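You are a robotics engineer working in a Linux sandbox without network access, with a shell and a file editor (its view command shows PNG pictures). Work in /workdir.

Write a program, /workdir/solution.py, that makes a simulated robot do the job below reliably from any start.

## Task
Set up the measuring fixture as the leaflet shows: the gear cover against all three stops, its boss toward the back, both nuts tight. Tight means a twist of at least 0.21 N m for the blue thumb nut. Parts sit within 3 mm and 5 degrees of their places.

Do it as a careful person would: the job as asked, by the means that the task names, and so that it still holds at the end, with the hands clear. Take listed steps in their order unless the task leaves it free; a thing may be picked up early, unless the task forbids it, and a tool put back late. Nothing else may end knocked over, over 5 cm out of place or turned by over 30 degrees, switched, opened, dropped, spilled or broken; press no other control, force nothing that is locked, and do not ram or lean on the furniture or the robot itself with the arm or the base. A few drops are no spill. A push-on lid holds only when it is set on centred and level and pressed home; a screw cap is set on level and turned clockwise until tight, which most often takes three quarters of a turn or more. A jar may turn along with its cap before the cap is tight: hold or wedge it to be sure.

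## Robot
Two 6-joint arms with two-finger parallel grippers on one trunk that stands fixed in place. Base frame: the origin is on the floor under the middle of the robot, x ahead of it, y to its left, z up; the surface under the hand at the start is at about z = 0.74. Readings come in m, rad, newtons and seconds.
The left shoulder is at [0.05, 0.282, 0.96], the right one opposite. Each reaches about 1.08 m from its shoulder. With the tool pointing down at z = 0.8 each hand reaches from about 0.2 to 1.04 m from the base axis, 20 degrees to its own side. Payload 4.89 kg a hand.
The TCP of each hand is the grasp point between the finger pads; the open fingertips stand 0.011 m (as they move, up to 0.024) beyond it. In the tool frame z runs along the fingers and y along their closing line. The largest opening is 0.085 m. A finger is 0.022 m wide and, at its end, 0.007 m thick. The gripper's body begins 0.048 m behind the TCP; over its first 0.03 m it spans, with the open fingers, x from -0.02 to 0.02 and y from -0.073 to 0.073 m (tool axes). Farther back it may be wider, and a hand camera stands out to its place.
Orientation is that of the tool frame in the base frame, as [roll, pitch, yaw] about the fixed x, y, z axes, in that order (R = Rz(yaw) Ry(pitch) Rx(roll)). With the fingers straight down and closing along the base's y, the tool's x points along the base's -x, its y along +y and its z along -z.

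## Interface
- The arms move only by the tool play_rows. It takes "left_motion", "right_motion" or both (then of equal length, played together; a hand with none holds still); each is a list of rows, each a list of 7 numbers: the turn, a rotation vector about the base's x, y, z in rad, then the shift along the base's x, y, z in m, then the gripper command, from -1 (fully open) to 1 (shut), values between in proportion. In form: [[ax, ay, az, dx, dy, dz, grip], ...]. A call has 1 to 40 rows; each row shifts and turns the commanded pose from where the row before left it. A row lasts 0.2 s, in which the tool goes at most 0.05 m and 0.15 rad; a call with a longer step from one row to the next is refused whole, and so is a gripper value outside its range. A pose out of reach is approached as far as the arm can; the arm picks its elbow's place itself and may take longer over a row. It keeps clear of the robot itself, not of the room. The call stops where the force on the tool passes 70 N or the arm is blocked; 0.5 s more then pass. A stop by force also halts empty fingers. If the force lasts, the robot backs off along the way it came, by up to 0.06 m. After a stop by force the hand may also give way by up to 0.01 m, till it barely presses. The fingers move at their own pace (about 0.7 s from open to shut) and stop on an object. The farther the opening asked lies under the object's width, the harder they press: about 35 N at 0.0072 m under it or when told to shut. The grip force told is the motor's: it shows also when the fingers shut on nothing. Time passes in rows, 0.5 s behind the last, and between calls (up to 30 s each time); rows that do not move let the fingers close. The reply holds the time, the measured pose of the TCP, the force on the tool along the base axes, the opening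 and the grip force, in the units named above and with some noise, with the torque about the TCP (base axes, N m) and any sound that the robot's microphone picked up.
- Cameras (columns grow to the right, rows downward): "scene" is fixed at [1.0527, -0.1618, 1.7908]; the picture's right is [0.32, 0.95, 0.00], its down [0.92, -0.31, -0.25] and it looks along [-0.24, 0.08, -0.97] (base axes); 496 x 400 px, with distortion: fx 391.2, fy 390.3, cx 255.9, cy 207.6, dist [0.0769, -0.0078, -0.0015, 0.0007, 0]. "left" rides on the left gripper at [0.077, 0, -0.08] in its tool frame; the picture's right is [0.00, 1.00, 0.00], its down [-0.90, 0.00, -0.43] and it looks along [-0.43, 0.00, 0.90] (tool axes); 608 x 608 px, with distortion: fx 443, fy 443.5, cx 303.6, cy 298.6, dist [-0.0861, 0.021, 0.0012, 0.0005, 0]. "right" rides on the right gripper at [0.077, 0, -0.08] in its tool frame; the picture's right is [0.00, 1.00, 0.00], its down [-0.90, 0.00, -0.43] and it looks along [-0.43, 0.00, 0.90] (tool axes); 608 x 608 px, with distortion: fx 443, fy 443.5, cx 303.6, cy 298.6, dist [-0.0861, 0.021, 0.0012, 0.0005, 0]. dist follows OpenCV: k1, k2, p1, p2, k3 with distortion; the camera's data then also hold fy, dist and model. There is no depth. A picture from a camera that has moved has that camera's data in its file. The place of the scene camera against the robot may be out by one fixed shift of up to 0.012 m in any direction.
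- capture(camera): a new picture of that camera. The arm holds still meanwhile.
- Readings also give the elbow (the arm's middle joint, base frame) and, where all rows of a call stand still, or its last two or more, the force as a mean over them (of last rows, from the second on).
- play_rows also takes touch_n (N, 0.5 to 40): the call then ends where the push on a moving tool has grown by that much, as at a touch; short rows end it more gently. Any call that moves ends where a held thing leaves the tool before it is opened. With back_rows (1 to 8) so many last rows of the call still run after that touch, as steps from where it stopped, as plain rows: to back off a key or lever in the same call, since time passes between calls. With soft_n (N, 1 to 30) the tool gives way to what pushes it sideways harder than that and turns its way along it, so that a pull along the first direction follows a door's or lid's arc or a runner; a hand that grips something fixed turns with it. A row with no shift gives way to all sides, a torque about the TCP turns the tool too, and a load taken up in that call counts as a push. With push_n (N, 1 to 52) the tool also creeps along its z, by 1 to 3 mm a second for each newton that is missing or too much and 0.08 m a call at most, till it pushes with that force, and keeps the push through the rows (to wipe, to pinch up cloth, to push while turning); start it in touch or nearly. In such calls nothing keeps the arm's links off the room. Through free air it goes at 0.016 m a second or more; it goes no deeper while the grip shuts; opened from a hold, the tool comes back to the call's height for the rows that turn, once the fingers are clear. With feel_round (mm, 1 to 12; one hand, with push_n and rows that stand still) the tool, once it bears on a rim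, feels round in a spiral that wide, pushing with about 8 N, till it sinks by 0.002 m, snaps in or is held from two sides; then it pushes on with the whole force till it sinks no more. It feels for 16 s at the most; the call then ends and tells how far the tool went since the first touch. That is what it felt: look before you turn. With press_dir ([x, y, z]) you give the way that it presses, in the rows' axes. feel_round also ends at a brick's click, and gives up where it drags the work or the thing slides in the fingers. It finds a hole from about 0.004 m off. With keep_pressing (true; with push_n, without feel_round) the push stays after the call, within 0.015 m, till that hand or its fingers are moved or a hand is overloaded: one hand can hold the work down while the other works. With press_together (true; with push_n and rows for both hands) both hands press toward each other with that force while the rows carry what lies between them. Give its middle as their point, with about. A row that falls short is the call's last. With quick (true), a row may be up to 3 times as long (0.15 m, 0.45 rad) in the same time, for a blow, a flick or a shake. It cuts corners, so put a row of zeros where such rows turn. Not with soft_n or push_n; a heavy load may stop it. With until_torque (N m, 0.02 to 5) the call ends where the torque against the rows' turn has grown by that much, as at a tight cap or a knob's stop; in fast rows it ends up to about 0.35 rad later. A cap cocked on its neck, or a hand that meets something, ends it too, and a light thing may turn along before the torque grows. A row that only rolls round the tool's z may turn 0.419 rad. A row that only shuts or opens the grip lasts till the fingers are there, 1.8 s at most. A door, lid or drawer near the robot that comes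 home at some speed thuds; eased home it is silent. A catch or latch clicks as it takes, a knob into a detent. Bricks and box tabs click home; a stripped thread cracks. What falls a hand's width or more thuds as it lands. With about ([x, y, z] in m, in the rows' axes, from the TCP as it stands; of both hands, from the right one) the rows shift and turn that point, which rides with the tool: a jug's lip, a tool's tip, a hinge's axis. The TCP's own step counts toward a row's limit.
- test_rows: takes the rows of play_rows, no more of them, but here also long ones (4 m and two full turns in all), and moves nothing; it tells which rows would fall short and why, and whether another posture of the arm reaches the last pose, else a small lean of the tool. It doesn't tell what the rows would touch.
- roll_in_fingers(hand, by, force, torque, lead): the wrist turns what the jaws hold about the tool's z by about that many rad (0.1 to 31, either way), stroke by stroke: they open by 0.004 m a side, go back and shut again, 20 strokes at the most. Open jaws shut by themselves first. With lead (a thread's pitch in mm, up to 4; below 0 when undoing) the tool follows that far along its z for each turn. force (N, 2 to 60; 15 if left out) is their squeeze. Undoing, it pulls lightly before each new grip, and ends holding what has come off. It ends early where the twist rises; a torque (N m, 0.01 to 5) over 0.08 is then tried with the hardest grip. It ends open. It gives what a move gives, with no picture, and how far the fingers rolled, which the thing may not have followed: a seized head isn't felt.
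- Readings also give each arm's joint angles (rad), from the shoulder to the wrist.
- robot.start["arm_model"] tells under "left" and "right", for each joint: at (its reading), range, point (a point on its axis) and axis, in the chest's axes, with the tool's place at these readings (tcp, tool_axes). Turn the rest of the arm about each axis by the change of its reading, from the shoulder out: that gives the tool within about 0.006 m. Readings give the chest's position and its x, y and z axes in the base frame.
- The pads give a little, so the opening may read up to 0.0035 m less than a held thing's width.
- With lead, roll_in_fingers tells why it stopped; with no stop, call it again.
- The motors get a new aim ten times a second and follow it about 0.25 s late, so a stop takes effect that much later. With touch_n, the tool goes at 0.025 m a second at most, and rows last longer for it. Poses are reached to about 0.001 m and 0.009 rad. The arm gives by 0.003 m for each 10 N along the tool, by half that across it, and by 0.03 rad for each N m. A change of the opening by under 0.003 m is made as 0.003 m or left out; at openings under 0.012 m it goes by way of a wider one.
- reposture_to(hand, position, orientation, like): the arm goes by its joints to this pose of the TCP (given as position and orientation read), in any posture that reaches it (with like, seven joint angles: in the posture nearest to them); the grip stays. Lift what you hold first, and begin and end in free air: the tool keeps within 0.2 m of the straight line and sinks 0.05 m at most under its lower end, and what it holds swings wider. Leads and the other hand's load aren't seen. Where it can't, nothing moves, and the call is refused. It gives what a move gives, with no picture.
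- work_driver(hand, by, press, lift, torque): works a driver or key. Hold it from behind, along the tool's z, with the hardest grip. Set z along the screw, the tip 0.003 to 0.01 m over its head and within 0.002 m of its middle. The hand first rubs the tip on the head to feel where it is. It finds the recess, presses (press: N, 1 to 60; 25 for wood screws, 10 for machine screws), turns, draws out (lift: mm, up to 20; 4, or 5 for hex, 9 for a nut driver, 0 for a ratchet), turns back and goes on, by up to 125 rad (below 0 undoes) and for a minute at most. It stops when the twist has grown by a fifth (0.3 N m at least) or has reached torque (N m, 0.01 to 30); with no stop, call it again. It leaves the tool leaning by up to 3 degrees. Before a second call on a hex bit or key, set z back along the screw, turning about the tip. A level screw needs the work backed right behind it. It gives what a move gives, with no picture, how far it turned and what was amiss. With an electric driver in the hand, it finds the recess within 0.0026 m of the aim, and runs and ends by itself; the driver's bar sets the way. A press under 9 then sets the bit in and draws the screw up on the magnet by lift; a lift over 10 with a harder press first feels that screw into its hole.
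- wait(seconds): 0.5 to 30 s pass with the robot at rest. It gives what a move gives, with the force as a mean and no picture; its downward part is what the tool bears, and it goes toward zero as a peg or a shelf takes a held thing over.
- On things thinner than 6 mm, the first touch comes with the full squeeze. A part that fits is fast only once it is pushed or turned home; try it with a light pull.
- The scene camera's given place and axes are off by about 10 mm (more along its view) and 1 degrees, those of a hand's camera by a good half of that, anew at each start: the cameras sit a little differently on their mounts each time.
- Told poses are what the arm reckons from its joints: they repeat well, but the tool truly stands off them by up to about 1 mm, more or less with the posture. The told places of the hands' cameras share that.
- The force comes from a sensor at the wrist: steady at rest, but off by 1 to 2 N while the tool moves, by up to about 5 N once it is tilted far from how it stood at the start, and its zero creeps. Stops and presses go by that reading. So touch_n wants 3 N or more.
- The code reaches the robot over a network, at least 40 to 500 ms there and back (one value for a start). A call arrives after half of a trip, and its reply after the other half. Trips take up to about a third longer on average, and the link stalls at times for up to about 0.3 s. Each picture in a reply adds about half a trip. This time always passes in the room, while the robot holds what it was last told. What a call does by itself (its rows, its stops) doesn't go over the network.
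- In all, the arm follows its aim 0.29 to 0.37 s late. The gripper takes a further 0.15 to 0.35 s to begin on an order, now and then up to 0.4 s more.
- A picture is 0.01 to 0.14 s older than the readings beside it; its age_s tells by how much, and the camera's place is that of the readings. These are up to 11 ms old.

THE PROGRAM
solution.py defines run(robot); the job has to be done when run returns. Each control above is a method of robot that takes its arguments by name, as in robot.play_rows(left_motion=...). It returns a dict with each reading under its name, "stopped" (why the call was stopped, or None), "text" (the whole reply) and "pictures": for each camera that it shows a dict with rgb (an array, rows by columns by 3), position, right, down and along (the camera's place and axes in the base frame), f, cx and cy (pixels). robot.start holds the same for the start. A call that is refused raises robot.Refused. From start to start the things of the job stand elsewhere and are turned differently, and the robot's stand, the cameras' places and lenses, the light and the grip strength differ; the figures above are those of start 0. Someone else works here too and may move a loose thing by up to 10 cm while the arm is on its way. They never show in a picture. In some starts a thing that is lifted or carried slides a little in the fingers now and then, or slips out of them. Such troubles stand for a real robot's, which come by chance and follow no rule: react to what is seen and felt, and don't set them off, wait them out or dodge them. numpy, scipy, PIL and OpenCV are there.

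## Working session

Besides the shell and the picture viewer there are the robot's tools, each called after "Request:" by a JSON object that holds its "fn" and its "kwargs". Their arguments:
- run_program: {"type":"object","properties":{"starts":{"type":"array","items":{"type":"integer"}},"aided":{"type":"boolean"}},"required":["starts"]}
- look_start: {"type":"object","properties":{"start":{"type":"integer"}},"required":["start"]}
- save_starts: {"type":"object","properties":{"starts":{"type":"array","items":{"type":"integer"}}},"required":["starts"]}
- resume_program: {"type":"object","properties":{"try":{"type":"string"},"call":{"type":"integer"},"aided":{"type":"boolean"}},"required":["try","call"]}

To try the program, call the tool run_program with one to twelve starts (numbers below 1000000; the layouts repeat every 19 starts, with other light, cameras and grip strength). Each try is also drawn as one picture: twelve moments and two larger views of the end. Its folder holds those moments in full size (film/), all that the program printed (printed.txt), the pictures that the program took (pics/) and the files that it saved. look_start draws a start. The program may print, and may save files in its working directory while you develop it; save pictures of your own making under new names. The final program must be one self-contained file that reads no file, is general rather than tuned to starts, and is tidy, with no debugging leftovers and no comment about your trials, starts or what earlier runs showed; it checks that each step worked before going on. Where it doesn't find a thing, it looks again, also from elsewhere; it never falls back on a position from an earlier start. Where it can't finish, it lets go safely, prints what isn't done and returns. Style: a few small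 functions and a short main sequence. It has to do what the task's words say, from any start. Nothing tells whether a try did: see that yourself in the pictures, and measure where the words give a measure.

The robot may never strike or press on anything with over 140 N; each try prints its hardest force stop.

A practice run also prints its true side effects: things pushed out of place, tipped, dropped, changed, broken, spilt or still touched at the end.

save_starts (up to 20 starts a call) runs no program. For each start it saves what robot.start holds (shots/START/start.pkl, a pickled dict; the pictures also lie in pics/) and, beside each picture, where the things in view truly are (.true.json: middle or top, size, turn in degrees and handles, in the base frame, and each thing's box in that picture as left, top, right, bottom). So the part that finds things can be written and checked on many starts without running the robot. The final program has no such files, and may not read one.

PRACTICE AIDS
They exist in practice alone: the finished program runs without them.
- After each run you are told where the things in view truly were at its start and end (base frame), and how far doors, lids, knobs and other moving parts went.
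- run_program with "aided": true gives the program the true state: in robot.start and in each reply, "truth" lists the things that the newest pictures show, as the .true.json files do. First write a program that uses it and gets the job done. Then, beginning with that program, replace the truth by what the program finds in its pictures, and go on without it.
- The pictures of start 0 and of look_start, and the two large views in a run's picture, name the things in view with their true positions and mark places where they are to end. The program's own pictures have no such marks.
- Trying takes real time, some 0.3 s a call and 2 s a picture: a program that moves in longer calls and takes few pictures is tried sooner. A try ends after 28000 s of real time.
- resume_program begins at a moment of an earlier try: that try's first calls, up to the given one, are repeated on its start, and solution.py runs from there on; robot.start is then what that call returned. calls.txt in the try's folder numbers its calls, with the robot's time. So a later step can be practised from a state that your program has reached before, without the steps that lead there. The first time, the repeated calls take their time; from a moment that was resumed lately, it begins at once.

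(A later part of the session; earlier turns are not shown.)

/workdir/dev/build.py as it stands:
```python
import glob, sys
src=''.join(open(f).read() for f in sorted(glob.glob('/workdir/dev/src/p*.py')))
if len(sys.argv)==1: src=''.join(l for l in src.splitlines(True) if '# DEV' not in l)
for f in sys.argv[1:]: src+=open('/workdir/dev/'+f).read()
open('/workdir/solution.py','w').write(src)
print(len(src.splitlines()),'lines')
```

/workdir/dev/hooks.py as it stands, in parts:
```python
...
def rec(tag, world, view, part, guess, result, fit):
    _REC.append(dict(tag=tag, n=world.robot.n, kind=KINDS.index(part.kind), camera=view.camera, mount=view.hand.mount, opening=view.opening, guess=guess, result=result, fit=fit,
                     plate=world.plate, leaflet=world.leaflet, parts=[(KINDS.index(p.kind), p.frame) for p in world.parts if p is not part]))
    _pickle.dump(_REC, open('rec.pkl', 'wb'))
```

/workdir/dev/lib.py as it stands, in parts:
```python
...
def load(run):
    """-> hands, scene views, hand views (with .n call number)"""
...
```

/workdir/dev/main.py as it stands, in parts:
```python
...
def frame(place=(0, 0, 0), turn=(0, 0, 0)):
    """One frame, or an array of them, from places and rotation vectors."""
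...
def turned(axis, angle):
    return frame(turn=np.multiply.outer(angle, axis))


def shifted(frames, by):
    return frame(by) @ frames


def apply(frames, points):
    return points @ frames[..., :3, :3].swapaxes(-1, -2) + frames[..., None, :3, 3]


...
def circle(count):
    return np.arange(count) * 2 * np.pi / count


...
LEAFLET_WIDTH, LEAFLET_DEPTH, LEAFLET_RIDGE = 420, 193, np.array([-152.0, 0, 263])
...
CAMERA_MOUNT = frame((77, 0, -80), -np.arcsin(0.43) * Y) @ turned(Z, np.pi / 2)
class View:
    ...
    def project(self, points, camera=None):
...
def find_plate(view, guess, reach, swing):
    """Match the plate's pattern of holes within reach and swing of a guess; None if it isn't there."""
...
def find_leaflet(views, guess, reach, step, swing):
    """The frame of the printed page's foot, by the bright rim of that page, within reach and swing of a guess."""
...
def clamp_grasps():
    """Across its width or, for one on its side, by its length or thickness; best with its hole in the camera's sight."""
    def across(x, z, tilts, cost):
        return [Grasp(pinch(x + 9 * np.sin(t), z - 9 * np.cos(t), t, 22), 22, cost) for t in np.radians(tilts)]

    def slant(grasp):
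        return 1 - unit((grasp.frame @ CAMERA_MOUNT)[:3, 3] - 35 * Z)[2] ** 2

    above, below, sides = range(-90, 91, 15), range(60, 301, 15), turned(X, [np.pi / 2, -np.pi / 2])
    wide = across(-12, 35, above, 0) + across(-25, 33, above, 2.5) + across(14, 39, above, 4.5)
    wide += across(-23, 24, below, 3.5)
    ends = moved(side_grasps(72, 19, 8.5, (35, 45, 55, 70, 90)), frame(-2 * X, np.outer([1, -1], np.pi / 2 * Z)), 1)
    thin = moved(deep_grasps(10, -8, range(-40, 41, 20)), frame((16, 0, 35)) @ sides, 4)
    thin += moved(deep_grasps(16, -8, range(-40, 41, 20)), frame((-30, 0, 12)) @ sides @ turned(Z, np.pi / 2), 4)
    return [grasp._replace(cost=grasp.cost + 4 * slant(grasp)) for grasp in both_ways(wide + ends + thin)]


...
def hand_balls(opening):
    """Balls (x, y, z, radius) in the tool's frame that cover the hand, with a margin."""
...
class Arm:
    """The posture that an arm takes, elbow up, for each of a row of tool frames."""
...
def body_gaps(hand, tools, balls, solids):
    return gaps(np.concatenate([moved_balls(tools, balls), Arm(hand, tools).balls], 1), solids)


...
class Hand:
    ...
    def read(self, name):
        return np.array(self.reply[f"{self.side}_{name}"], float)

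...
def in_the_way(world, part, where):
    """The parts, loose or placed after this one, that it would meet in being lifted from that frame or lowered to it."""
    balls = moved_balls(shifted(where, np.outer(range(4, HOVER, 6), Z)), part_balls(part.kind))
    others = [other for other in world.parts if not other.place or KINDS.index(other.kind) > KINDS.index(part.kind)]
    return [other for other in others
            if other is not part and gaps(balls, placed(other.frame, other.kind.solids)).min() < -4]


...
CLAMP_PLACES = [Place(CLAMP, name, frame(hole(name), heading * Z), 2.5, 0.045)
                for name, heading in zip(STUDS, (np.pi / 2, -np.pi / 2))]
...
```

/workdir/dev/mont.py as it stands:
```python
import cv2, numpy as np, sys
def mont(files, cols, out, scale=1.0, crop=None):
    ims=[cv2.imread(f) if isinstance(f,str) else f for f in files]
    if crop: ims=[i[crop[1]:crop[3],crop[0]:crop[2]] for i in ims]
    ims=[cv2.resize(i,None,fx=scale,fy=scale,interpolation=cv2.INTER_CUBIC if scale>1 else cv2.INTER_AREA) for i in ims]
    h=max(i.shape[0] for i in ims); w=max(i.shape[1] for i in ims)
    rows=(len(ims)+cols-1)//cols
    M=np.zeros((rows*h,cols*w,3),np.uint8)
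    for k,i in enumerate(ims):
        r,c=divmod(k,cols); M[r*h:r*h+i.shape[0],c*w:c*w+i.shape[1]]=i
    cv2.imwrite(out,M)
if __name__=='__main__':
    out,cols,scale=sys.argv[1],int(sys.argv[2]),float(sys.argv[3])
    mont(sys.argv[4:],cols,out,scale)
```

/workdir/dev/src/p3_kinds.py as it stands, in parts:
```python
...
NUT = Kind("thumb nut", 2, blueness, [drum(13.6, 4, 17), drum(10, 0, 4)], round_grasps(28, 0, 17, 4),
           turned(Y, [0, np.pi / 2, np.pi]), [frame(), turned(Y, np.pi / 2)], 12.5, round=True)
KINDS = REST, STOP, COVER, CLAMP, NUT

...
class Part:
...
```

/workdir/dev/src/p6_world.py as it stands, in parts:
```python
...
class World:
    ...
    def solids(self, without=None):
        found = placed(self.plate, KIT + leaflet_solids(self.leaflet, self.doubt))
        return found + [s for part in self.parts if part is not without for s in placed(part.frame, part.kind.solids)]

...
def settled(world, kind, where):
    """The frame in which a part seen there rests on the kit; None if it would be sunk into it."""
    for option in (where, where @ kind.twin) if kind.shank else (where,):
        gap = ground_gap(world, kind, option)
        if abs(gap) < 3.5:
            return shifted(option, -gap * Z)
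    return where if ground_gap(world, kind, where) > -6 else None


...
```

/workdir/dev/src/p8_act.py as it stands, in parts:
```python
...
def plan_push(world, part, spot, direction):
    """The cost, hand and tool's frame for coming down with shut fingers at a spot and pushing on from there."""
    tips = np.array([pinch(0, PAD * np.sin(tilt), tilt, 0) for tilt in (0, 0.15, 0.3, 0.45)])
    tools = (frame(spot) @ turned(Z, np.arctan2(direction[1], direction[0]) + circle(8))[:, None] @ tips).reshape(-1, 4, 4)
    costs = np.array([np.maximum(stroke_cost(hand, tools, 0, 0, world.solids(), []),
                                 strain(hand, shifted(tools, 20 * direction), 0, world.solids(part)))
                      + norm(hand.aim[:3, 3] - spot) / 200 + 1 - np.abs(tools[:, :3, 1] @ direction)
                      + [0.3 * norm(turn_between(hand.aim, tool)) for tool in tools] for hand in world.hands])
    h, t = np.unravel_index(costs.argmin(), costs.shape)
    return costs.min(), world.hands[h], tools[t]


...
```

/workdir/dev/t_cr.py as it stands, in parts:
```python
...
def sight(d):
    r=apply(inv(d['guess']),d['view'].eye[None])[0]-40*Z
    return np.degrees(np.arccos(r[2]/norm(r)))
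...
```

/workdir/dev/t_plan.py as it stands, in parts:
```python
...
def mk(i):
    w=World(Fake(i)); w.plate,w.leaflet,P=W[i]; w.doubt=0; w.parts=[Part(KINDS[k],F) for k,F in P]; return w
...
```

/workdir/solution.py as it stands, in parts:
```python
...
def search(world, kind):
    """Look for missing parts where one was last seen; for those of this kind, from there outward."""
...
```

View /workdir/dev/a.png

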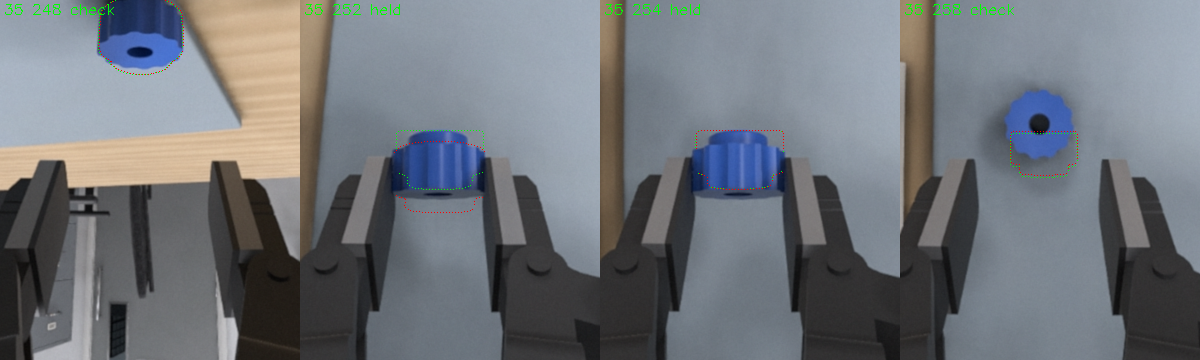

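```bash
cd /workdir && grep -H "found thumb" runs/01[2-5]_start*/trace.txt | sed 's/runs\///; s/\/trace.txt:found thumb nut//' | awk '{print}' | grep -v "0\. *1\.\]" | cut -c1-110; echo; grep -h "found thumb" runs/015_start*/trace.txt | cut -c16-100; grep -h "^check thumb" runs/01[45]_start*/trace.txt | awk '{print $4}' | sort -n | head -30 | tr '\n' ' '
```

```text
014_start32 [ 94.99 -89.18  -1.41] [ 1.   -0.06 -0.  ] 0.92 2 1.0
014_start33 [ 69.93 190.09  -3.09] [-0.  0. -1.] 0.93 5 4.4
014_start33 [-115.3   233.63   -2.88] [ 0.07 -1.    0.  ] 0.95 2 -0.5
015_start25 [ 70.04 190.13  -3.25] [-0.  0. -1.] 0.94 5 4.2
015_start25 [-118.    234.42   -0.92] [-0.05 -1.    0.  ] 0.96 2 1.5
015_start35 [ -6.31 349.93  -2.74] [ 0.  0. -1.] 0.93 3 4.8

 [ 70.   270.01  -6.9 ] [0. 0. 1.] 0.94 6 0.6
 [ 70.03 190.14  -7.08] [-0. -0.  1.] 0.92 6 0.4
 [ 70.   269.89  -7.04] [0. 0. 1.] 0.9 4 0.5
 [ 70.11 190.15  -7.11] [-0. -0.  1.] 0.9 6 0.4
 [ 69.94 270.05  -7.1 ] [-0.  0.  1.] 0.89 4 0.4
 [ 70.06 190.23  -7.1 ] [-0. -0.  1.] 0.91 6 0.4
 [ -5.13 353.01  -7.5 ] [-0.  0.  1.] 0.94 2 -0.0
 [ 70.04 190.13  -3.25] [-0.  0. -1.] 0.94 5 4.2
 [-118.    234.42   -0.92] [-0.05 -1.    0.  ] 0.96 2 1.5
 [ -2.19 318.88  -7.24] [-0.  0.  1.] 0.93 2 0.3
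 [ 69.79 190.12  -7.  ] [-0.  0.  1.] 0.94 7 0.5
 [ 71.15 190.14  -7.68] [0. 0. 1.] 0.93 2 -0.2
 [ 69.76 270.05  -7.14] [0. 0. 1.] 0.87 4 0.4
 [ 69.94 190.22  -7.13] [-0. -0.  1.] 0.91 6 0.4
 [ -4.19 272.92  -7.08] [ 0. -0.  1.] 0.87 3 0.4
 [ 69.83 190.23  -7.29] [-0. -0.  1.] 0.91 6 0.2
 [ -6.31 349.93  -2.74] [ 0.  0. -1.] 0.93 3 4.8
 [ 69.84 190.11  -7.1 ] [-0. -0.  1.] 0.93 6 0.4
 [-111.85  251.47   -7.04] [-0.  0.  1.] 0.93 2 0.5
 [ 69.81 270.    -7.28] [0. 0. 1.] 0.92 5 0.2
 [ 69.91 190.06  -7.2 ] [-0. -0.  1.] 0.92 5 0.3
 [ -2.1  318.94  -7.82] [-0. -0.  1.] 0.83 3 -0.3
 [ 69.91 190.12  -7.06] [-0. -0.  1.] 0.91 6 0.4
 [ 69.57 269.96  -6.91] [-0.  0.  1.] 0.86 4 0.6
 [ 69.62 189.89  -6.91] [-0. -0.  1.] 0.9 6 0.6
 [ 70.03 270.01  -7.11] [0. 0. 1.] 0.91 6 0.4
 [ 70.12 190.1   -7.28] [-0. -0.  1.] 0.92 6 0.2
0.07 0.07 0.07 0.58 0.59 0.63 0.71 0.71 0.74 0.76 0.77 0.77 0.78 0.78 0.78 0.78 0.79 0.79 0.79 0.79 0.79 0.79 0.8 0.8 0.8 0.8 0.8 0.8 0.8 0.8 
```

```bash
cd /workdir/dev && python3 - <<'EOF'
def sub(path, old, new):
    s=open(path).read(); assert s.count(old)==1, (path, old[:60]); open(path,'w').write(s.replace(old,new))
sub('src/p3_kinds.py','''[frame(), turned(Y, np.pi / 2)], 12.5, round=True)''','''[frame(), turned(Y, np.pi / 2)], 12.5,
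           round=True, twin=frame(21 * Z, np.pi * X))''')
sub('src/p6_world.py','''if kind.shank else (where,):''','''if kind.round else (where,):''')
sub('src/p6_world.py','''        if abs(gap) < 3.5:''','''        if abs(gap) < 3:''')
EOF
cat > t_why2.py <<'EOF'
from t_plan import *
R=[r for r in pickle.load(open('/workdir/runs/015_start35/rec.pkl','rb')) if r['tag']=='held' and r['kind']==3]
for r in R[1:]:
    w=mk(16); w.plate,w.leaflet=r['plate'],r['leaflet']; w.parts=[Part(KINDS[k],f) for k,f in r['parts']]
    T=r['camera']@inv(CAMERA_MOUNT@r['mount']); h=w.hands[0]; goal=w.plate@CLAMP_PLACES[1].frame
    for name in ('guess','result'):
        tool=shifted(goal@inv(inv(T)@r[name]),4*Z); out=[]
        for dz,op in ((0,22),(0,30),(45,30),(10,30),(24,30)):
            t=shifted(tool,dz*Z)[None]; a=Arm(h,t); g=body_gaps(h,t,hand_balls(op),w.solids())[0]
            out.append(f"sp{a.spare[0]:.0f} roll{a.roll[0]:.2f} gap{g.min():.1f}@{g.argmin()}")
        print(r['n'],name,out)
print(len(hand_balls(30)))
EOF
python3 t_why2.py
```

```text
197 guess ['sp16 roll-1.13 gap6.9@29', 'sp16 roll-1.13 gap10.0@0', 'sp9 roll-1.13 gap10.0@0', 'sp14 roll-1.13 gap10.0@0', 'sp12 roll-1.13 gap10.0@0']
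197 result ['sp5 roll-1.11 gap6.7@29', 'sp5 roll-1.11 gap10.0@0', 'sp-2 roll-1.11 gap10.0@0', 'sp4 roll-1.11 gap10.0@0', 'sp2 roll-1.11 gap10.0@0']
213 guess ['sp16 roll-1.13 gap6.9@8', 'sp16 roll-1.13 gap10.0@0', 'sp9 roll-1.13 gap10.0@0', 'sp14 roll-1.13 gap10.0@0', 'sp12 roll-1.13 gap10.0@0']
213 result ['sp4 roll-1.10 gap6.5@29', 'sp4 roll-1.10 gap10.0@0', 'sp-3 roll-1.10 gap10.0@0', 'sp2 roll-1.10 gap10.0@0', 'sp0 roll-1.10 gap10.0@0']
229 guess ['sp53 roll-1.19 gap6.5@10', 'sp53 roll-1.19 gap10.0@0', 'sp47 roll-1.19 gap10.0@0', 'sp52 roll-1.19 gap10.0@0', 'sp50 roll-1.19 gap10.0@0']
229 result ['sp52 roll-1.18 gap6.3@32', 'sp52 roll-1.18 gap10.0@0', 'sp46 roll-1.18 gap10.0@0', 'sp51 roll-1.18 gap10.0@0', 'sp49 roll-1.18 gap10.0@0']
52
```

```bash
cd /workdir/dev && cat > t_tw.py <<'EOF'
import glob,re
rows=[]
for f in glob.glob('/workdir/runs/01[2-9]_start*/trace.txt'):
    txt=open(f).read()
    for m in re.finditer(r'^twists ([^\]]*)\]',txt,re.M):
        v=[float(x) for x in re.findall(r'-?\d+\.\d*',m[1])]
        if max(v[2:])>0.15: rows.append((round(v[1]),max(v[2:]),len(v)-2,f[14:-10].replace('_start','/')))
print(sorted(rows)[:16]); print(len(rows),max(rows))
EOF
python3 t_tw.py
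cat > t_lf.py <<'EOF'
from lib import *
tiles=[]
for L in range(19):
    runs=[d for d in sorted(glob.glob('/workdir/runs/01[2-5]_start*')) if int(d.split('start')[1])%19==L]
    d=runs[-1]; hs,S,V=load(os.path.basename(d)); v=S[0]
    P=find_plate(v,frame((800,0,764)),300,.5); F=find_leaflet([v],P@frame((-180,0,-24)),(80,220),5,.2)
    u,w=np.meshgrid(np.linspace(-215,215,320),np.linspace(1.02,0,200))
    pts=u[...,None]*Y+w[...,None]*LEAFLET_RIDGE
    im=cv2.remap(v.rgb,v.project(apply(F,pts)).astype(np.float32),None,cv2.INTER_CUBIC).clip(0,255)[:34,:,::-1].astype(np.uint8).copy()
    tiles.append(im)
mont(tiles,3,'a.png',1.3)
EOF
python3 t_lf.py
```

```text
[(22, 0.29, 23, '015/23'), (23, 0.29, 23, '015/23'), (26, 0.3, 21, '013/12'), (26, 0.33, 13, '013/12'), (27, 0.32, 16, '013/2'), (27, 0.32, 16, '015/25'), (27, 0.33, 13, '015/25'), (27, 0.36, 21, '013/2'), (28, 0.27, 28, '014/21'), (28, 0.32, 15, '013/5'), (28, 0.34, 10, '013/16'), (28, 0.34, 11, '014/21'), (28, 0.35, 17, '013/16'), (29, 0.33, 13, '015/34'), (29, 0.35, 13, '013/5'), (29, 0.37, 7, '015/34')]
68 (44, 0.38, 6, '014/28')
```

View /workdir/dev/a.png

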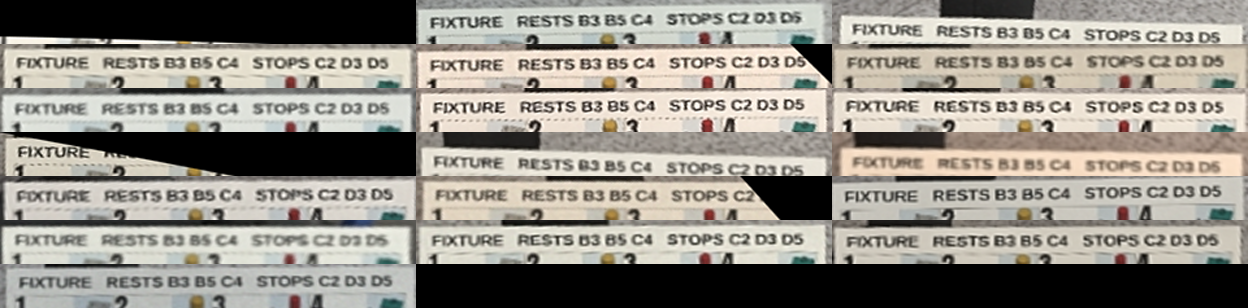

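```bash
cd /workdir && grep -v "^#" runs/015_start22/trace.txt | cut -c1-140 | grep -B6 -A6 "after feeling 1.0 "; grep -h "after feeling" runs/015_start*/trace.txt | cut -c15-80 | sort -k3 | tail -21; cat > dev/lint.py <<'EOF'
import ast,re,collections
src=open('/workdir/solution.py').read(); T=ast.parse(src)
for i,l in enumerate(src.splitlines(),1):
    if len(l)>120: print('long',i,len(l),l.strip()[:60])
    if re.search(r'dbg|rec\(|\bsys\b|DEV|open\(',l): print('dev',i,l)
loads=collections.Counter(n.id for n in ast.walk(T) if isinstance(n,ast.Name) and isinstance(n.ctx,ast.Load))
attrs=collections.Counter(n.attr for n in ast.walk(T) if isinstance(n,ast.Attribute) and isinstance(n.ctx,ast.Load))
for n in ast.walk(T):
    if isinstance(n,(ast.FunctionDef,ast.ClassDef)) and not loads[n.name] and not attrs[n.name] and not n.name.startswith('__'): print('unused def',n.name)
    if isinstance(n,(ast.Import,ast.ImportFrom)):
        for a in n.names:
            if not loads[a.asname or a.name]: print('unused import',a.name)
    if isinstance(n,ast.Name) and isinstance(n.ctx,ast.Store) and not loads[n.id] and not attrs[n.id] and n.id!='_': print('unused name',n.id,n.lineno)
    if isinstance(n,ast.Attribute) and isinstance(n.ctx,ast.Store) and not attrs[n.attr]: print('unused attr',n.attr,n.lineno)
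    if isinstance(n,ast.FunctionDef):
        L={m.id for m in ast.walk(n) if isinstance(m,ast.Name) and isinstance(m.ctx,ast.Load)}
        for m in ast.walk(n):
            if isinstance(m,ast.Name) and isinstance(m.ctx,ast.Store) and m.id not in L and m.id!='_': print('unused local',n.name,m.id)
        for a in n.args.args:
            if a.arg not in L: print('unused arg',n.name,a.arg)
        if n.end_lineno-n.lineno>22: print('size',n.name,n.end_lineno-n.lineno+1)
print(sum(isinstance(n,ast.FunctionDef) for n in ast.walk(T)),'functions')
EOF
python3 dev/build.py && python3 dev/lint.py
```

```text
PLAN rest peg right 11.9 16 24 [ 0.52  0.63 -0.57] [-15.   0.   0.]
check rest peg 0.79 1 [-0.29 -0.11 -0.08] [ 0.02 -0.02 -0.06]
held rest peg [-0.57 -0.14 -0.04] [ 0.01  0.05 -0.02]
lowered 9.2
felt [-0.55 -0.25  1.36]
held rest peg [-4.28  0.01  4.01] [ 0.    9.7  -0.08]
after feeling 1.0 [ 1.97 -2.52 -1.09] [ 0.11 -0.13  0.99]
held rest peg [-0.04  0.07  0.01] [-0.   -0.01  0.01]
lowered 0.9
check rest peg 0.83 1 [-0.34  0.15 -0.  ] [-0.    0.01 -0.08]
PLAN stop peg right 2.9 16 30 [ 0. -0. -1.] [-15.01 -60.     0.  ]
check stop peg 0.88 1 [-1.03  0.39 -0.07] [0.1  0.02 0.36]
held stop peg [1.52 0.04 0.29] [-0.04 -0.1   0.  ]
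0.7 [-0.2  -0.27  0.74] [-0.01 -0.01  1.  ]
0.4 [-1.12  0.02  0.47] [-0.01 -0.    1.  ]
0.4 [-0.19  0.21  0.48] [-0.01 -0.01  1.  ]
0.7 [-0.56 -0.02  0.72] [-0.02 -0.    1.  ]
0.6 [-0.12 -0.05  0.62] [-0.01 -0.    1.  ]
0.3 [-0.34 -0.1   0.31] [-0.01 -0.01  1.  ]
0.8 [-0.82 -0.54  0.54] [-0.02 -0.02  1.  ]
0.5 [-0.59 -0.54  0.62] [-0.01 -0.01  1.  ]
0.4 [-0.33 -0.58  0.41] [-0.01 -0.01  1.  ]
-0.4 [-0.77 -0.68 -0.42] [0.01 0.01 1.  ]
0.7 [-1.24 -0.69  0.87] [-0.01 -0.01  1.  ]
0.1 [-0.55 -1.57  0.18] [-0.01  0.01  1.  ]
0.0 [0.06 0.04 0.06] [-0.    0.01  1.  ]
0.1 [0.29 0.13 0.13] [-0.01  0.    1.  ]
0.5 [0.76 0.22 0.47] [0. 0. 1.]
0.1 [ 0.73 -0.84  0.48] [-0.01  0.    1.  ]
-0.2 [2.15 0.86 0.11] [-0.01 -0.    1.  ]
0.6 [0.18 0.87 0.54] [ 0. -0.  1.]
0.1 [ 1.35 -0.97  0.12] [-0.01  0.    1.  ]
-1.0 [ 1.39 -1.59 -2.05] [ 0.01 -0.01  1.  ]
1.0 [ 1.97 -2.52 -1.09] [ 0.11 -0.13  0.99]
1551 lines
long 349 121 """Across its width or, for one on its side, by its length o
long 1146 121 """The parts, loose or placed after this one, that it would 
long 1300 123 tools = (frame(spot) @ turned(Z, np.arctan2(direction[1], di
unused arg blueness r
size refine 25
size find_parts 29
159 functions
```

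```bash
cd /workdir/dev && python3 - <<'EOF'
def sub(path, old, new):
    s=open(path).read(); assert s.count(old)==1, (path, old[:60]); open(path,'w').write(s.replace(old,new))
sub('src/p3_kinds.py',"by its length or thickness; best with its hole in the camera's sight.","by its length or thickness; best with its hole in sight.")
sub('src/p7_plan.py',"The parts, loose or placed after this one, that it would meet in being lifted from that frame or lowered to it.","The loose parts, and those placed after this one, that it would meet in rising from that frame.")
sub('src/p8_act.py','''    tools = (frame(spot) @ turned(Z, np.arctan2(direction[1], direction[0]) + circle(8))[:, None] @ tips).reshape(-1, 4, 4)
''','''    headings = turned(Z, np.arctan2(direction[1], direction[0]) + circle(8))
    tools = (frame(spot) @ headings[:, None] @ tips).reshape(-1, 4, 4)
''')
EOF
cd .. && python3 dev/build.py && python3 dev/lint.py && python3 dev/build.py hooks.py exp_full.py && python3 -c "import solution" && rm -f trace.txt
```

```text
1552 lines
unused arg blueness r
size refine 25
size find_parts 29
159 functions
1609 lines
```

Request:
{"fn": "run_program", "kwargs": {"starts": [38,39,40,45,46,47,50,52,55,58,69,74], "aided": false}}

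```text
start 38: the program ran to its end; ended at 687 s after 316 calls; force stops 0; side effects: none; picture: runs/016_start38/film.png
truly, at the start (base frame, m): short rest peg middle [0.761, -0.361, 0.755], turned 142.0 degrees; short rest peg middle [0.608, -0.198, 0.755], turned 67.0 degrees; short rest peg middle [0.65, -0.281, 0.763], turned -46.0 degrees; tall stop peg middle [0.739, -0.285, 0.769], turned -171.0 degrees; tall stop peg middle [0.698, -0.331, 0.769], turned -122.0 degrees; tall stop peg middle [0.655, -0.048, 0.769], turned -164.0 degrees; gear cover middle [0.71, 0.295, 0.762], turned -40.0 degrees; strap clamp middle [0.945, -0.362, 0.752], turned 100.0 degrees; strap clamp middle [0.907, -0.206, 0.756], turned -100.0 degrees; blue thumb nut middle [0.832, 0.206, 0.756], turned -167.0 degrees; blue thumb nut middle [0.855, 0.28, 0.756], turned 90.0 degrees; fixture leaflet middle [0.515, 0.08, 0.873], turned 90.0 degrees; grid plate middle [0.785, 0.01, 0.786], turned 90.0 degrees; fixture kit board middle [0.785, 0.01, 0.759], turned 90.0 degrees
truly, at the end (base frame, m): tall stop peg middle [0.74, 0.04, 0.773], turned -171.0 degrees; tall stop peg middle [0.739, -0.02, 0.773], turned -117.0 degrees; tall stop peg middle [0.77, -0.05, 0.773], turned -171.0 degrees; gear cover middle [0.779, 0.005, 0.796], turned 90.0 degrees; strap clamp middle [0.8, 0.072, 0.784], turned -90.0 degrees; strap clamp middle [0.8, -0.051, 0.784], turned 89.0 degrees; blue thumb nut middle [0.8, -0.05, 0.812], turned 152.0 degrees; blue thumb nut middle [0.8, 0.07, 0.812], turned 48.0 degrees

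start 39: the program ran to its end; ended at 933 s after 450 calls; force stops 0; side effects: none; picture: runs/016_start39/film.png
truly, at the start (base frame, m): short rest peg middle [0.779, -0.259, 0.755], turned -37.0 degrees; short rest peg middle [0.838, -0.034, 0.763], turned -34.0 degrees; short rest peg middle [0.71, -0.17, 0.755], turned 130.0 degrees; tall stop peg middle [0.83, -0.199, 0.76], turned -138.0 degrees; tall stop peg middle [0.714, -0.12, 0.761], turned -167.0 degrees; tall stop peg middle [0.91, -0.087, 0.756], turned 91.0 degrees; gear cover middle [0.809, 0.408, 0.762], turned 29.0 degrees; strap clamp middle [1.023, -0.174, 0.756], turned -143.0 degrees; strap clamp middle [1.008, -0.081, 0.756], turned -151.0 degrees; blue thumb nut middle [0.955, 0.3, 0.756], turned 90.0 degrees; blue thumb nut middle [0.955, 0.38, 0.756], turned 90.0 degrees; fixture leaflet middle [0.615, 0.18, 0.873], turned 90.0 degrees; grid plate middle [0.885, 0.11, 0.786], turned 90.0 degrees; fixture kit board middle [0.885, 0.11, 0.759], turned 90.0 degrees
truly, at the end (base frame, m): tall stop peg middle [0.84, 0.08, 0.773], turned 129.0 degrees; tall stop peg middle [0.87, 0.049, 0.773], turned -81.0 degrees; tall stop peg middle [0.84, 0.14, 0.773], turned 117.0 degrees; gear cover middle [0.88, 0.105, 0.796], turned 90.0 degrees; strap clamp middle [0.899, 0.172, 0.784], turned -89.0 degrees; strap clamp middle [0.9, 0.048, 0.784], turned 90.0 degrees; blue thumb nut middle [0.9, 0.05, 0.812], turned 60.0 degrees; blue thumb nut middle [0.9, 0.17, 0.812], turned 58.0 degrees

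start 40: the program ran to its end; ended at 671 s after 307 calls; force stops 0; side effects: none; picture: runs/016_start40/film.png
truly, at the start (base frame, m): short rest peg middle [0.833, -0.463, 0.755], turned -166.0 degrees; short rest peg middle [0.709, -0.063, 0.763], turned -16.0 degrees; short rest peg middle [0.874, -0.422, 0.763], turned 66.0 degrees; tall stop peg middle [0.643, -0.411, 0.748], turned -92.0 degrees; tall stop peg middle [0.701, -0.36, 0.756], turned 90.0 degrees; tall stop peg middle [0.73, -0.23, 0.769], turned -157.0 degrees; gear cover middle [0.81, 0.171, 0.762], turned -98.0 degrees; strap clamp middle [0.874, -0.364, 0.756], turned 162.0 degrees; strap clamp middle [0.991, -0.269, 0.753], turned -40.0 degrees; blue thumb nut middle [0.905, 0.1, 0.756], turned 90.0 degrees; blue thumb nut middle [0.905, 0.18, 0.756], turned 90.0 degrees; fixture leaflet middle [0.562, 0.027, 0.873], turned 90.0 degrees
truly, at the end (base frame, m): tall stop peg middle [0.79, -0.06, 0.773], turned 117.0 degrees; tall stop peg middle [0.79, -0.12, 0.773], turned -171.0 degrees; tall stop peg middle [0.82, -0.15, 0.773], turned -171.0 degrees; gear cover middle [0.829, -0.095, 0.796], turned 90.0 degrees; strap clamp middle [0.849, -0.151, 0.784], turned 90.0 degrees; strap clamp middle [0.851, -0.028, 0.784], turned -90.0 degrees; blue thumb nut middle [0.85, -0.03, 0.812], turned 54.0 degrees; blue thumb nut middle [0.85, -0.15, 0.812], turned 33.0 degrees

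start 45: the program ran to its end; ended at 1732 s after 942 calls; force stops 1, the hardest at 85 N; side effects: none; picture: runs/016_start45/film.png
truly, at the start (base frame, m): short rest peg middle [0.742, -0.225, 0.763], turned -51.0 degrees; short rest peg middle [0.668, -0.062, 0.763], turned 48.0 degrees; short rest peg middle [0.777, -0.322, 0.763], turned 2.0 degrees; tall stop peg middle [0.809, -0.279, 0.756], turned -94.0 degrees; tall stop peg middle [0.797, -0.141, 0.769], turned 22.0 degrees; tall stop peg middle [0.594, -0.159, 0.748], turned 88.0 degrees; gear cover middle [0.729, 0.342, 0.762], turned -140.0 degrees; strap clamp middle [0.925, -0.283, 0.756], turned 90.0 degrees; strap clamp middle [0.953, -0.217, 0.753], turned 0.0 degrees; blue thumb nut middle [0.855, 0.2, 0.756], turned 90.0 degrees; blue thumb nut middle [0.855, 0.28, 0.756], turned 90.0 degrees; fixture leaflet middle [0.515, 0.08, 0.873], turned 90.0 degrees; fixture kit board middle [0.785, 0.01, 0.759], turned 90.0 degrees; grid plate middle [0.785, 0.01, 0.786], turned 90.0 degrees
truly, at the end (base frame, m): short rest peg middle [0.77, 0.01, 0.767], turned -50.0 degrees; short rest peg middle [0.8, -0.02, 0.767], turned 113.0 degrees; short rest peg middle [0.8, 0.04, 0.767], turned -12.0 degrees; tall stop peg middle [0.74, -0.02, 0.773], turned -4.0 degrees; tall stop peg middle [0.77, -0.05, 0.773], turned 12.0 degrees; tall stop peg middle [0.74, 0.04, 0.773], turned -159.0 degrees; strap clamp middle [0.925, -0.283, 0.756], turned 90.0 degrees; strap clamp middle [0.953, -0.217, 0.753], turned 0.0 degrees; blue thumb nut middle [0.855, 0.2, 0.756], turned 90.0 degrees; blue thumb nut middle [0.855, 0.28, 0.756], turned 90.0 degrees; fixture leaflet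 middle [0.659, 0.314, 0.786], turned 88.0 degrees
Not finished: no gear cover could be brought to the rests. Not done: gear cover at the rests, strap clamp at B2, strap clamp at B6, thumb nut at B6, thumb nut at B2.

start 46: the program ran to its end; ended at 1209 s after 465 calls; force stops 0; side effects: none; picture: runs/016_start46/film.png
truly, at the start (base frame, m): short rest peg middle [0.649, -0.394, 0.763], turned -18.0 degrees; short rest peg middle [0.65, -0.185, 0.763], turned 176.0 degrees; short rest peg middle [0.708, -0.456, 0.755], turned 168.0 degrees; tall stop peg middle [0.795, -0.292, 0.769], turned -103.0 degrees; tall stop peg middle [0.647, -0.438, 0.769], turned -144.0 degrees; tall stop peg middle [0.677, -0.22, 0.769], turned -148.0 degrees; gear cover middle [0.758, 0.171, 0.762], turned -107.0 degrees; strap clamp middle [0.891, -0.403, 0.756], turned -45.0 degrees; strap clamp middle [0.876, -0.264, 0.768], turned 99.0 degrees; blue thumb nut middle [0.855, 0.1, 0.756], turned 90.0 degrees; blue thumb nut middle [0.855, 0.18, 0.756], turned 90.0 degrees; fixture leaflet middle [0.511, 0.004, 0.873], turned 90.0 degrees; grid plate middle [0.785, -0.09, 0.786], turned 90.0 degrees; fixture kit board middle [0.785, -0.09, 0.759], turned 90.0 degrees
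truly, at the end (base frame, m): short rest peg middle [0.8, -0.06, 0.767], turned -60.0 degrees; short rest peg middle [0.8, -0.12, 0.767], turned -102.0 degrees; tall stop peg middle [0.77, -0.15, 0.773], turned -99.0 degrees; tall stop peg middle [0.74, -0.06, 0.773], turned -135.0 degrees; tall stop peg middle [0.739, -0.12, 0.773], turned -140.0 degrees; gear cover middle [0.779, -0.095, 0.796], turned 90.0 degrees; strap clamp middle [0.8, -0.151, 0.784], turned 89.0 degrees; strap clamp middle [0.801, -0.029, 0.784], turned -90.0 degrees; blue thumb nut middle [0.8, -0.15, 0.812], turned 58.0 degrees; blue thumb nut middle [0.8, -0.03, 0.812], turned 59.0 degrees

start 47: the program ran to its end; ended at 705 s after 342 calls; force stops 0; side effects: none; picture: runs/016_start47/film.png
truly, at the start (base frame, m): short rest peg middle [0.652, -0.236, 0.763], turned -58.0 degrees; short rest peg middle [0.694, 0.081, 0.763], turned 172.0 degrees; short rest peg middle [0.729, -0.304, 0.755], turned 124.0 degrees; tall stop peg middle [0.693, -0.286, 0.769], turned 119.0 degrees; tall stop peg middle [0.797, -0.194, 0.769], turned -57.0 degrees; tall stop peg middle [0.663, -0.062, 0.769], turned 6.0 degrees; gear cover middle [0.723, 0.335, 0.762], turned 51.0 degrees; strap clamp middle [0.972, -0.277, 0.748], turned 65.0 degrees; strap clamp middle [0.885, -0.138, 0.756], turned -179.0 degrees; blue thumb nut middle [0.855, 0.25, 0.756], turned 90.0 degrees; blue thumb nut middle [0.855, 0.33, 0.756], turned 90.0 degrees; fixture leaflet middle [0.515, 0.13, 0.873], turned 90.0 degrees; grid plate middle [0.785, 0.06, 0.786], turned 90.0 degrees; fixture kit board middle [0.785, 0.06, 0.759], turned 90.0 degrees
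truly, at the end (base frame, m): tall stop peg middle [0.74, 0.09, 0.773], turned 117.0 degrees; tall stop peg middle [0.77, -0.001, 0.773], turned -64.0 degrees; tall stop peg middle [0.739, 0.03, 0.773], turned 8.0 degrees; gear cover middle [0.779, 0.055, 0.796], turned 89.0 degrees; strap clamp middle [0.8, 0.121, 0.784], turned -90.0 degrees; strap clamp middle [0.8, -0.002, 0.784], turned 90.0 degrees; blue thumb nut middle [0.8, 0.12, 0.812], turned 50.0 degrees; blue thumb nut middle [0.8, 0.0, 0.812], turned -39.0 degrees

start 50: the program ran to its end; ended at 890 s after 386 calls; force stops 0; side effects: none; picture: runs/016_start50/film.png
truly, at the start (base frame, m): short rest peg middle [0.76, -0.246, 0.763], turned 117.0 degrees; short rest peg middle [0.754, 0.123, 0.763], turned -167.0 degrees; short rest peg middle [0.721, -0.141, 0.755], turned 88.0 degrees; tall stop peg middle [0.84, -0.231, 0.769], turned 52.0 degrees; tall stop peg middle [0.73, -0.201, 0.769], turned 96.0 degrees; tall stop peg middle [0.741, 0.075, 0.769], turned -112.0 degrees; gear cover middle [0.778, 0.423, 0.762], turned -124.0 degrees; strap clamp middle [1.002, -0.283, 0.751], turned 14.0 degrees; strap clamp middle [1.07, -0.057, 0.753], turned -28.0 degrees; blue thumb nut middle [0.955, 0.3, 0.756], turned 90.0 degrees; blue thumb nut middle [0.955, 0.38, 0.756], turned 90.0 degrees; fixture leaflet middle [0.605, 0.204, 0.873], turned 90.0 degrees
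truly, at the end (base frame, m): tall stop peg middle [0.84, 0.14, 0.773], turned 81.0 degrees; tall stop peg middle [0.84, 0.08, 0.773], turned 99.0 degrees; tall stop peg middle [0.87, 0.05, 0.773], turned -63.0 degrees; gear cover middle [0.879, 0.105, 0.796], turned 90.0 degrees; strap clamp middle [0.9, 0.172, 0.784], turned -90.0 degrees; strap clamp middle [0.9, 0.049, 0.784], turned 90.0 degrees; blue thumb nut middle [0.9, 0.05, 0.812], turned 54.0 degrees; blue thumb nut middle [0.9, 0.17, 0.812], turned 45.0 degrees; fixture leaflet middle [0.605, 0.204, 0.873], turned 90.0 degrees

start 52: the program ran to its end; ended at 616 s after 270 calls; force stops 0; side effects: none; picture: runs/016_start52/film.png
truly, at the start (base frame, m): short rest peg middle [0.821, -0.26, 0.763], turned -101.0 degrees; short rest peg middle [0.695, -0.115, 0.763], turned -10.0 degrees; short rest peg middle [0.66, -0.332, 0.763], turned -173.0 degrees; tall stop peg middle [0.721, -0.248, 0.769], turned -115.0 degrees; tall stop peg middle [0.649, -0.284, 0.769], turned -59.0 degrees; tall stop peg middle [0.689, 0.063, 0.769], turned -145.0 degrees; gear cover middle [0.693, 0.256, 0.762], turned 90.0 degrees; strap clamp middle [0.945, -0.266, 0.752], turned 118.0 degrees; strap clamp middle [0.898, -0.147, 0.756], turned -150.0 degrees; blue thumb nut middle [0.855, 0.2, 0.756], turned 90.0 degrees; blue thumb nut middle [0.855, 0.28, 0.756], turned 90.0 degrees; fixture leaflet middle [0.515, 0.08, 0.873], turned 90.0 degrees; grid plate middle [0.785, 0.01, 0.786], turned 90.0 degrees; fixture kit board middle [0.785, 0.01, 0.759], turned 90.0 degrees
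truly, at the end (base frame, m): short rest peg middle [0.8, 0.04, 0.767], turned -98.0 degrees; short rest peg middle [0.8, -0.02, 0.767], turned -81.0 degrees; tall stop peg middle [0.77, -0.05, 0.773], turned -117.0 degrees; tall stop peg middle [0.74, -0.02, 0.773], turned -57.0 degrees; tall stop peg middle [0.74, 0.04, 0.773], turned -152.0 degrees; gear cover middle [0.78, 0.006, 0.796], turned 90.0 degrees; strap clamp middle [0.8, 0.072, 0.784], turned -90.0 degrees; strap clamp middle [0.8, -0.051, 0.784], turned 90.0 degrees; blue thumb nut middle [0.8, -0.05, 0.812], turned 52.0 degrees; blue thumb nut middle [0.8, 0.07, 0.812], turned 63.0 degrees

start 55: the program ran to its end; ended at 915 s after 404 calls; force stops 0; side effects: none; picture: runs/016_start55/film.png
truly, at the start (base frame, m): short rest peg middle [0.74, -0.202, 0.763], turned 126.0 degrees; short rest peg middle [0.788, 0.017, 0.763], turned 136.0 degrees; short rest peg middle [0.918, -0.223, 0.763], turned 170.0 degrees; tall stop peg middle [0.689, -0.289, 0.748], turned 89.0 degrees; tall stop peg middle [0.906, -0.287, 0.769], turned -153.0 degrees; tall stop peg middle [0.754, -0.077, 0.756], turned -126.0 degrees; gear cover middle [0.786, 0.3, 0.762], turned 45.0 degrees; strap clamp middle [1.041, -0.305, 0.753], turned -65.0 degrees; strap clamp middle [1.029, -0.121, 0.756], turned -63.0 degrees; blue thumb nut middle [0.955, 0.25, 0.756], turned 90.0 degrees; blue thumb nut middle [0.877, 0.376, 0.756], turned -95.0 degrees; fixture leaflet middle [0.615, 0.13, 0.873], turned 90.0 degrees; grid plate middle [0.885, 0.06, 0.786], turned 90.0 degrees
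truly, at the end (base frame, m): tall stop peg middle [0.869, 0.0, 0.773], turned 9.0 degrees; tall stop peg middle [0.839, 0.03, 0.773], turned 153.0 degrees; tall stop peg middle [0.839, 0.09, 0.773], turned 171.0 degrees; gear cover middle [0.879, 0.055, 0.796], turned 90.0 degrees; strap clamp middle [0.9, 0.121, 0.784], turned -90.0 degrees; strap clamp middle [0.899, -0.001, 0.784], turned 90.0 degrees; blue thumb nut middle [0.899, 0.0, 0.812], turned 44.0 degrees; blue thumb nut middle [0.899, 0.12, 0.812], turned -137.0 degrees

start 58: the program ran to its end; ended at 1142 s after 437 calls; force stops 0; side effects: none; picture: runs/016_start58/film.png
truly, at the start (base frame, m): short rest peg middle [0.779, -0.259, 0.755], turned -37.0 degrees; short rest peg middle [0.838, -0.034, 0.763], turned -34.0 degrees; short rest peg middle [0.71, -0.17, 0.755], turned 130.0 degrees; tall stop peg middle [0.83, -0.199, 0.76], turned -138.0 degrees; tall stop peg middle [0.714, -0.12, 0.761], turned -167.0 degrees; tall stop peg middle [0.91, -0.087, 0.756], turned 91.0 degrees; gear cover middle [0.809, 0.408, 0.762], turned 29.0 degrees; strap clamp middle [1.023, -0.174, 0.756], turned -143.0 degrees; strap clamp middle [1.008, -0.081, 0.756], turned -151.0 degrees; blue thumb nut middle [0.955, 0.3, 0.756], turned 90.0 degrees; blue thumb nut middle [0.955, 0.38, 0.756], turned 90.0 degrees; fixture leaflet middle [0.615, 0.18, 0.873], turned 90.0 degrees; grid plate middle [0.885, 0.11, 0.786], turned 90.0 degrees
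truly, at the end (base frame, m): tall stop peg middle [0.839, 0.08, 0.773], turned 118.0 degrees; tall stop peg middle [0.87, 0.049, 0.773], turned -81.0 degrees; tall stop peg middle [0.84, 0.14, 0.773], turned 157.0 degrees; gear cover middle [0.88, 0.105, 0.796], turned 90.0 degrees; strap clamp middle [0.9, 0.049, 0.784], turned 90.0 degrees; strap clamp middle [0.9, 0.171, 0.784], turned -90.0 degrees; blue thumb nut middle [0.9, 0.05, 0.812], turned 77.0 degrees; blue thumb nut middle [0.9, 0.17, 0.812], turned 55.0 degrees

start 69: the program ran to its end; ended at 963 s after 419 calls; force stops 0; side effects: none; picture: runs/016_start69/film.png
truly, at the start (base frame, m): short rest peg middle [0.76, -0.246, 0.763], turned 117.0 degrees; short rest peg middle [0.754, 0.123, 0.763], turned -167.0 degrees; short rest peg middle [0.721, -0.141, 0.755], turned 88.0 degrees; tall stop peg middle [0.84, -0.231, 0.769], turned 52.0 degrees; tall stop peg middle [0.73, -0.201, 0.769], turned 96.0 degrees; tall stop peg middle [0.741, 0.075, 0.769], turned -112.0 degrees; gear cover middle [0.778, 0.423, 0.762], turned -124.0 degrees; strap clamp middle [1.002, -0.283, 0.751], turned 14.0 degrees; strap clamp middle [1.07, -0.057, 0.753], turned -28.0 degrees; blue thumb nut middle [0.955, 0.3, 0.756], turned 90.0 degrees; blue thumb nut middle [0.955, 0.38, 0.756], turned 90.0 degrees; fixture leaflet middle [0.605, 0.204, 0.873], turned 90.0 degrees
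truly, at the end (base frame, m): short rest peg middle [0.9, 0.14, 0.767], turned 41.0 degrees; tall stop peg middle [0.84, 0.14, 0.773], turned 81.0 degrees; tall stop peg middle [0.839, 0.08, 0.773], turned 99.0 degrees; tall stop peg middle [0.87, 0.05, 0.773], turned -64.0 degrees; gear cover middle [0.879, 0.105, 0.796], turned 89.0 degrees; strap clamp middle [0.9, 0.171, 0.784], turned -90.0 degrees; strap clamp middle [0.899, 0.048, 0.784], turned 90.0 degrees; blue thumb nut middle [0.9, 0.05, 0.812], turned 55.0 degrees; blue thumb nut middle [0.9, 0.17, 0.812], turned 61.0 degrees; fixture leaflet middle [0.605, 0.204, 0.873], turned 90.0 degrees

start 74: the program ran to its end; ended at 812 s after 387 calls; force stops 0; side effects: none; picture: runs/016_start74/film.png
truly, at the start (base frame, m): short rest peg middle [0.74, -0.202, 0.763], turned 126.0 degrees; short rest peg middle [0.788, 0.017, 0.763], turned 136.0 degrees; short rest peg middle [0.918, -0.223, 0.763], turned 170.0 degrees; tall stop peg middle [0.689, -0.289, 0.748], turned 89.0 degrees; tall stop peg middle [0.906, -0.287, 0.769], turned -153.0 degrees; tall stop peg middle [0.754, -0.076, 0.756], turned -126.0 degrees; gear cover middle [0.786, 0.3, 0.762], turned 45.0 degrees; strap clamp middle [1.041, -0.304, 0.753], turned -65.0 degrees; strap clamp middle [1.029, -0.121, 0.756], turned -63.0 degrees; blue thumb nut middle [0.955, 0.25, 0.756], turned 90.0 degrees; blue thumb nut middle [0.877, 0.376, 0.756], turned -95.0 degrees; fixture leaflet middle [0.615, 0.13, 0.873], turned 90.0 degrees
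truly, at the end (base frame, m): tall stop peg middle [0.84, 0.03, 0.773], turned -153.0 degrees; tall stop peg middle [0.87, 0.0, 0.773], turned -153.0 degrees; tall stop peg middle [0.84, 0.09, 0.773], turned 27.0 degrees; gear cover middle [0.88, 0.056, 0.796], turned 90.0 degrees; strap clamp middle [0.9, -0.001, 0.784], turned 90.0 degrees; strap clamp middle [0.9, 0.122, 0.784], turned -90.0 degrees; blue thumb nut middle [0.9, 0.0, 0.812], turned 51.0 degrees; blue thumb nut middle [0.9, 0.12, 0.812], turned -140.0 degrees
```

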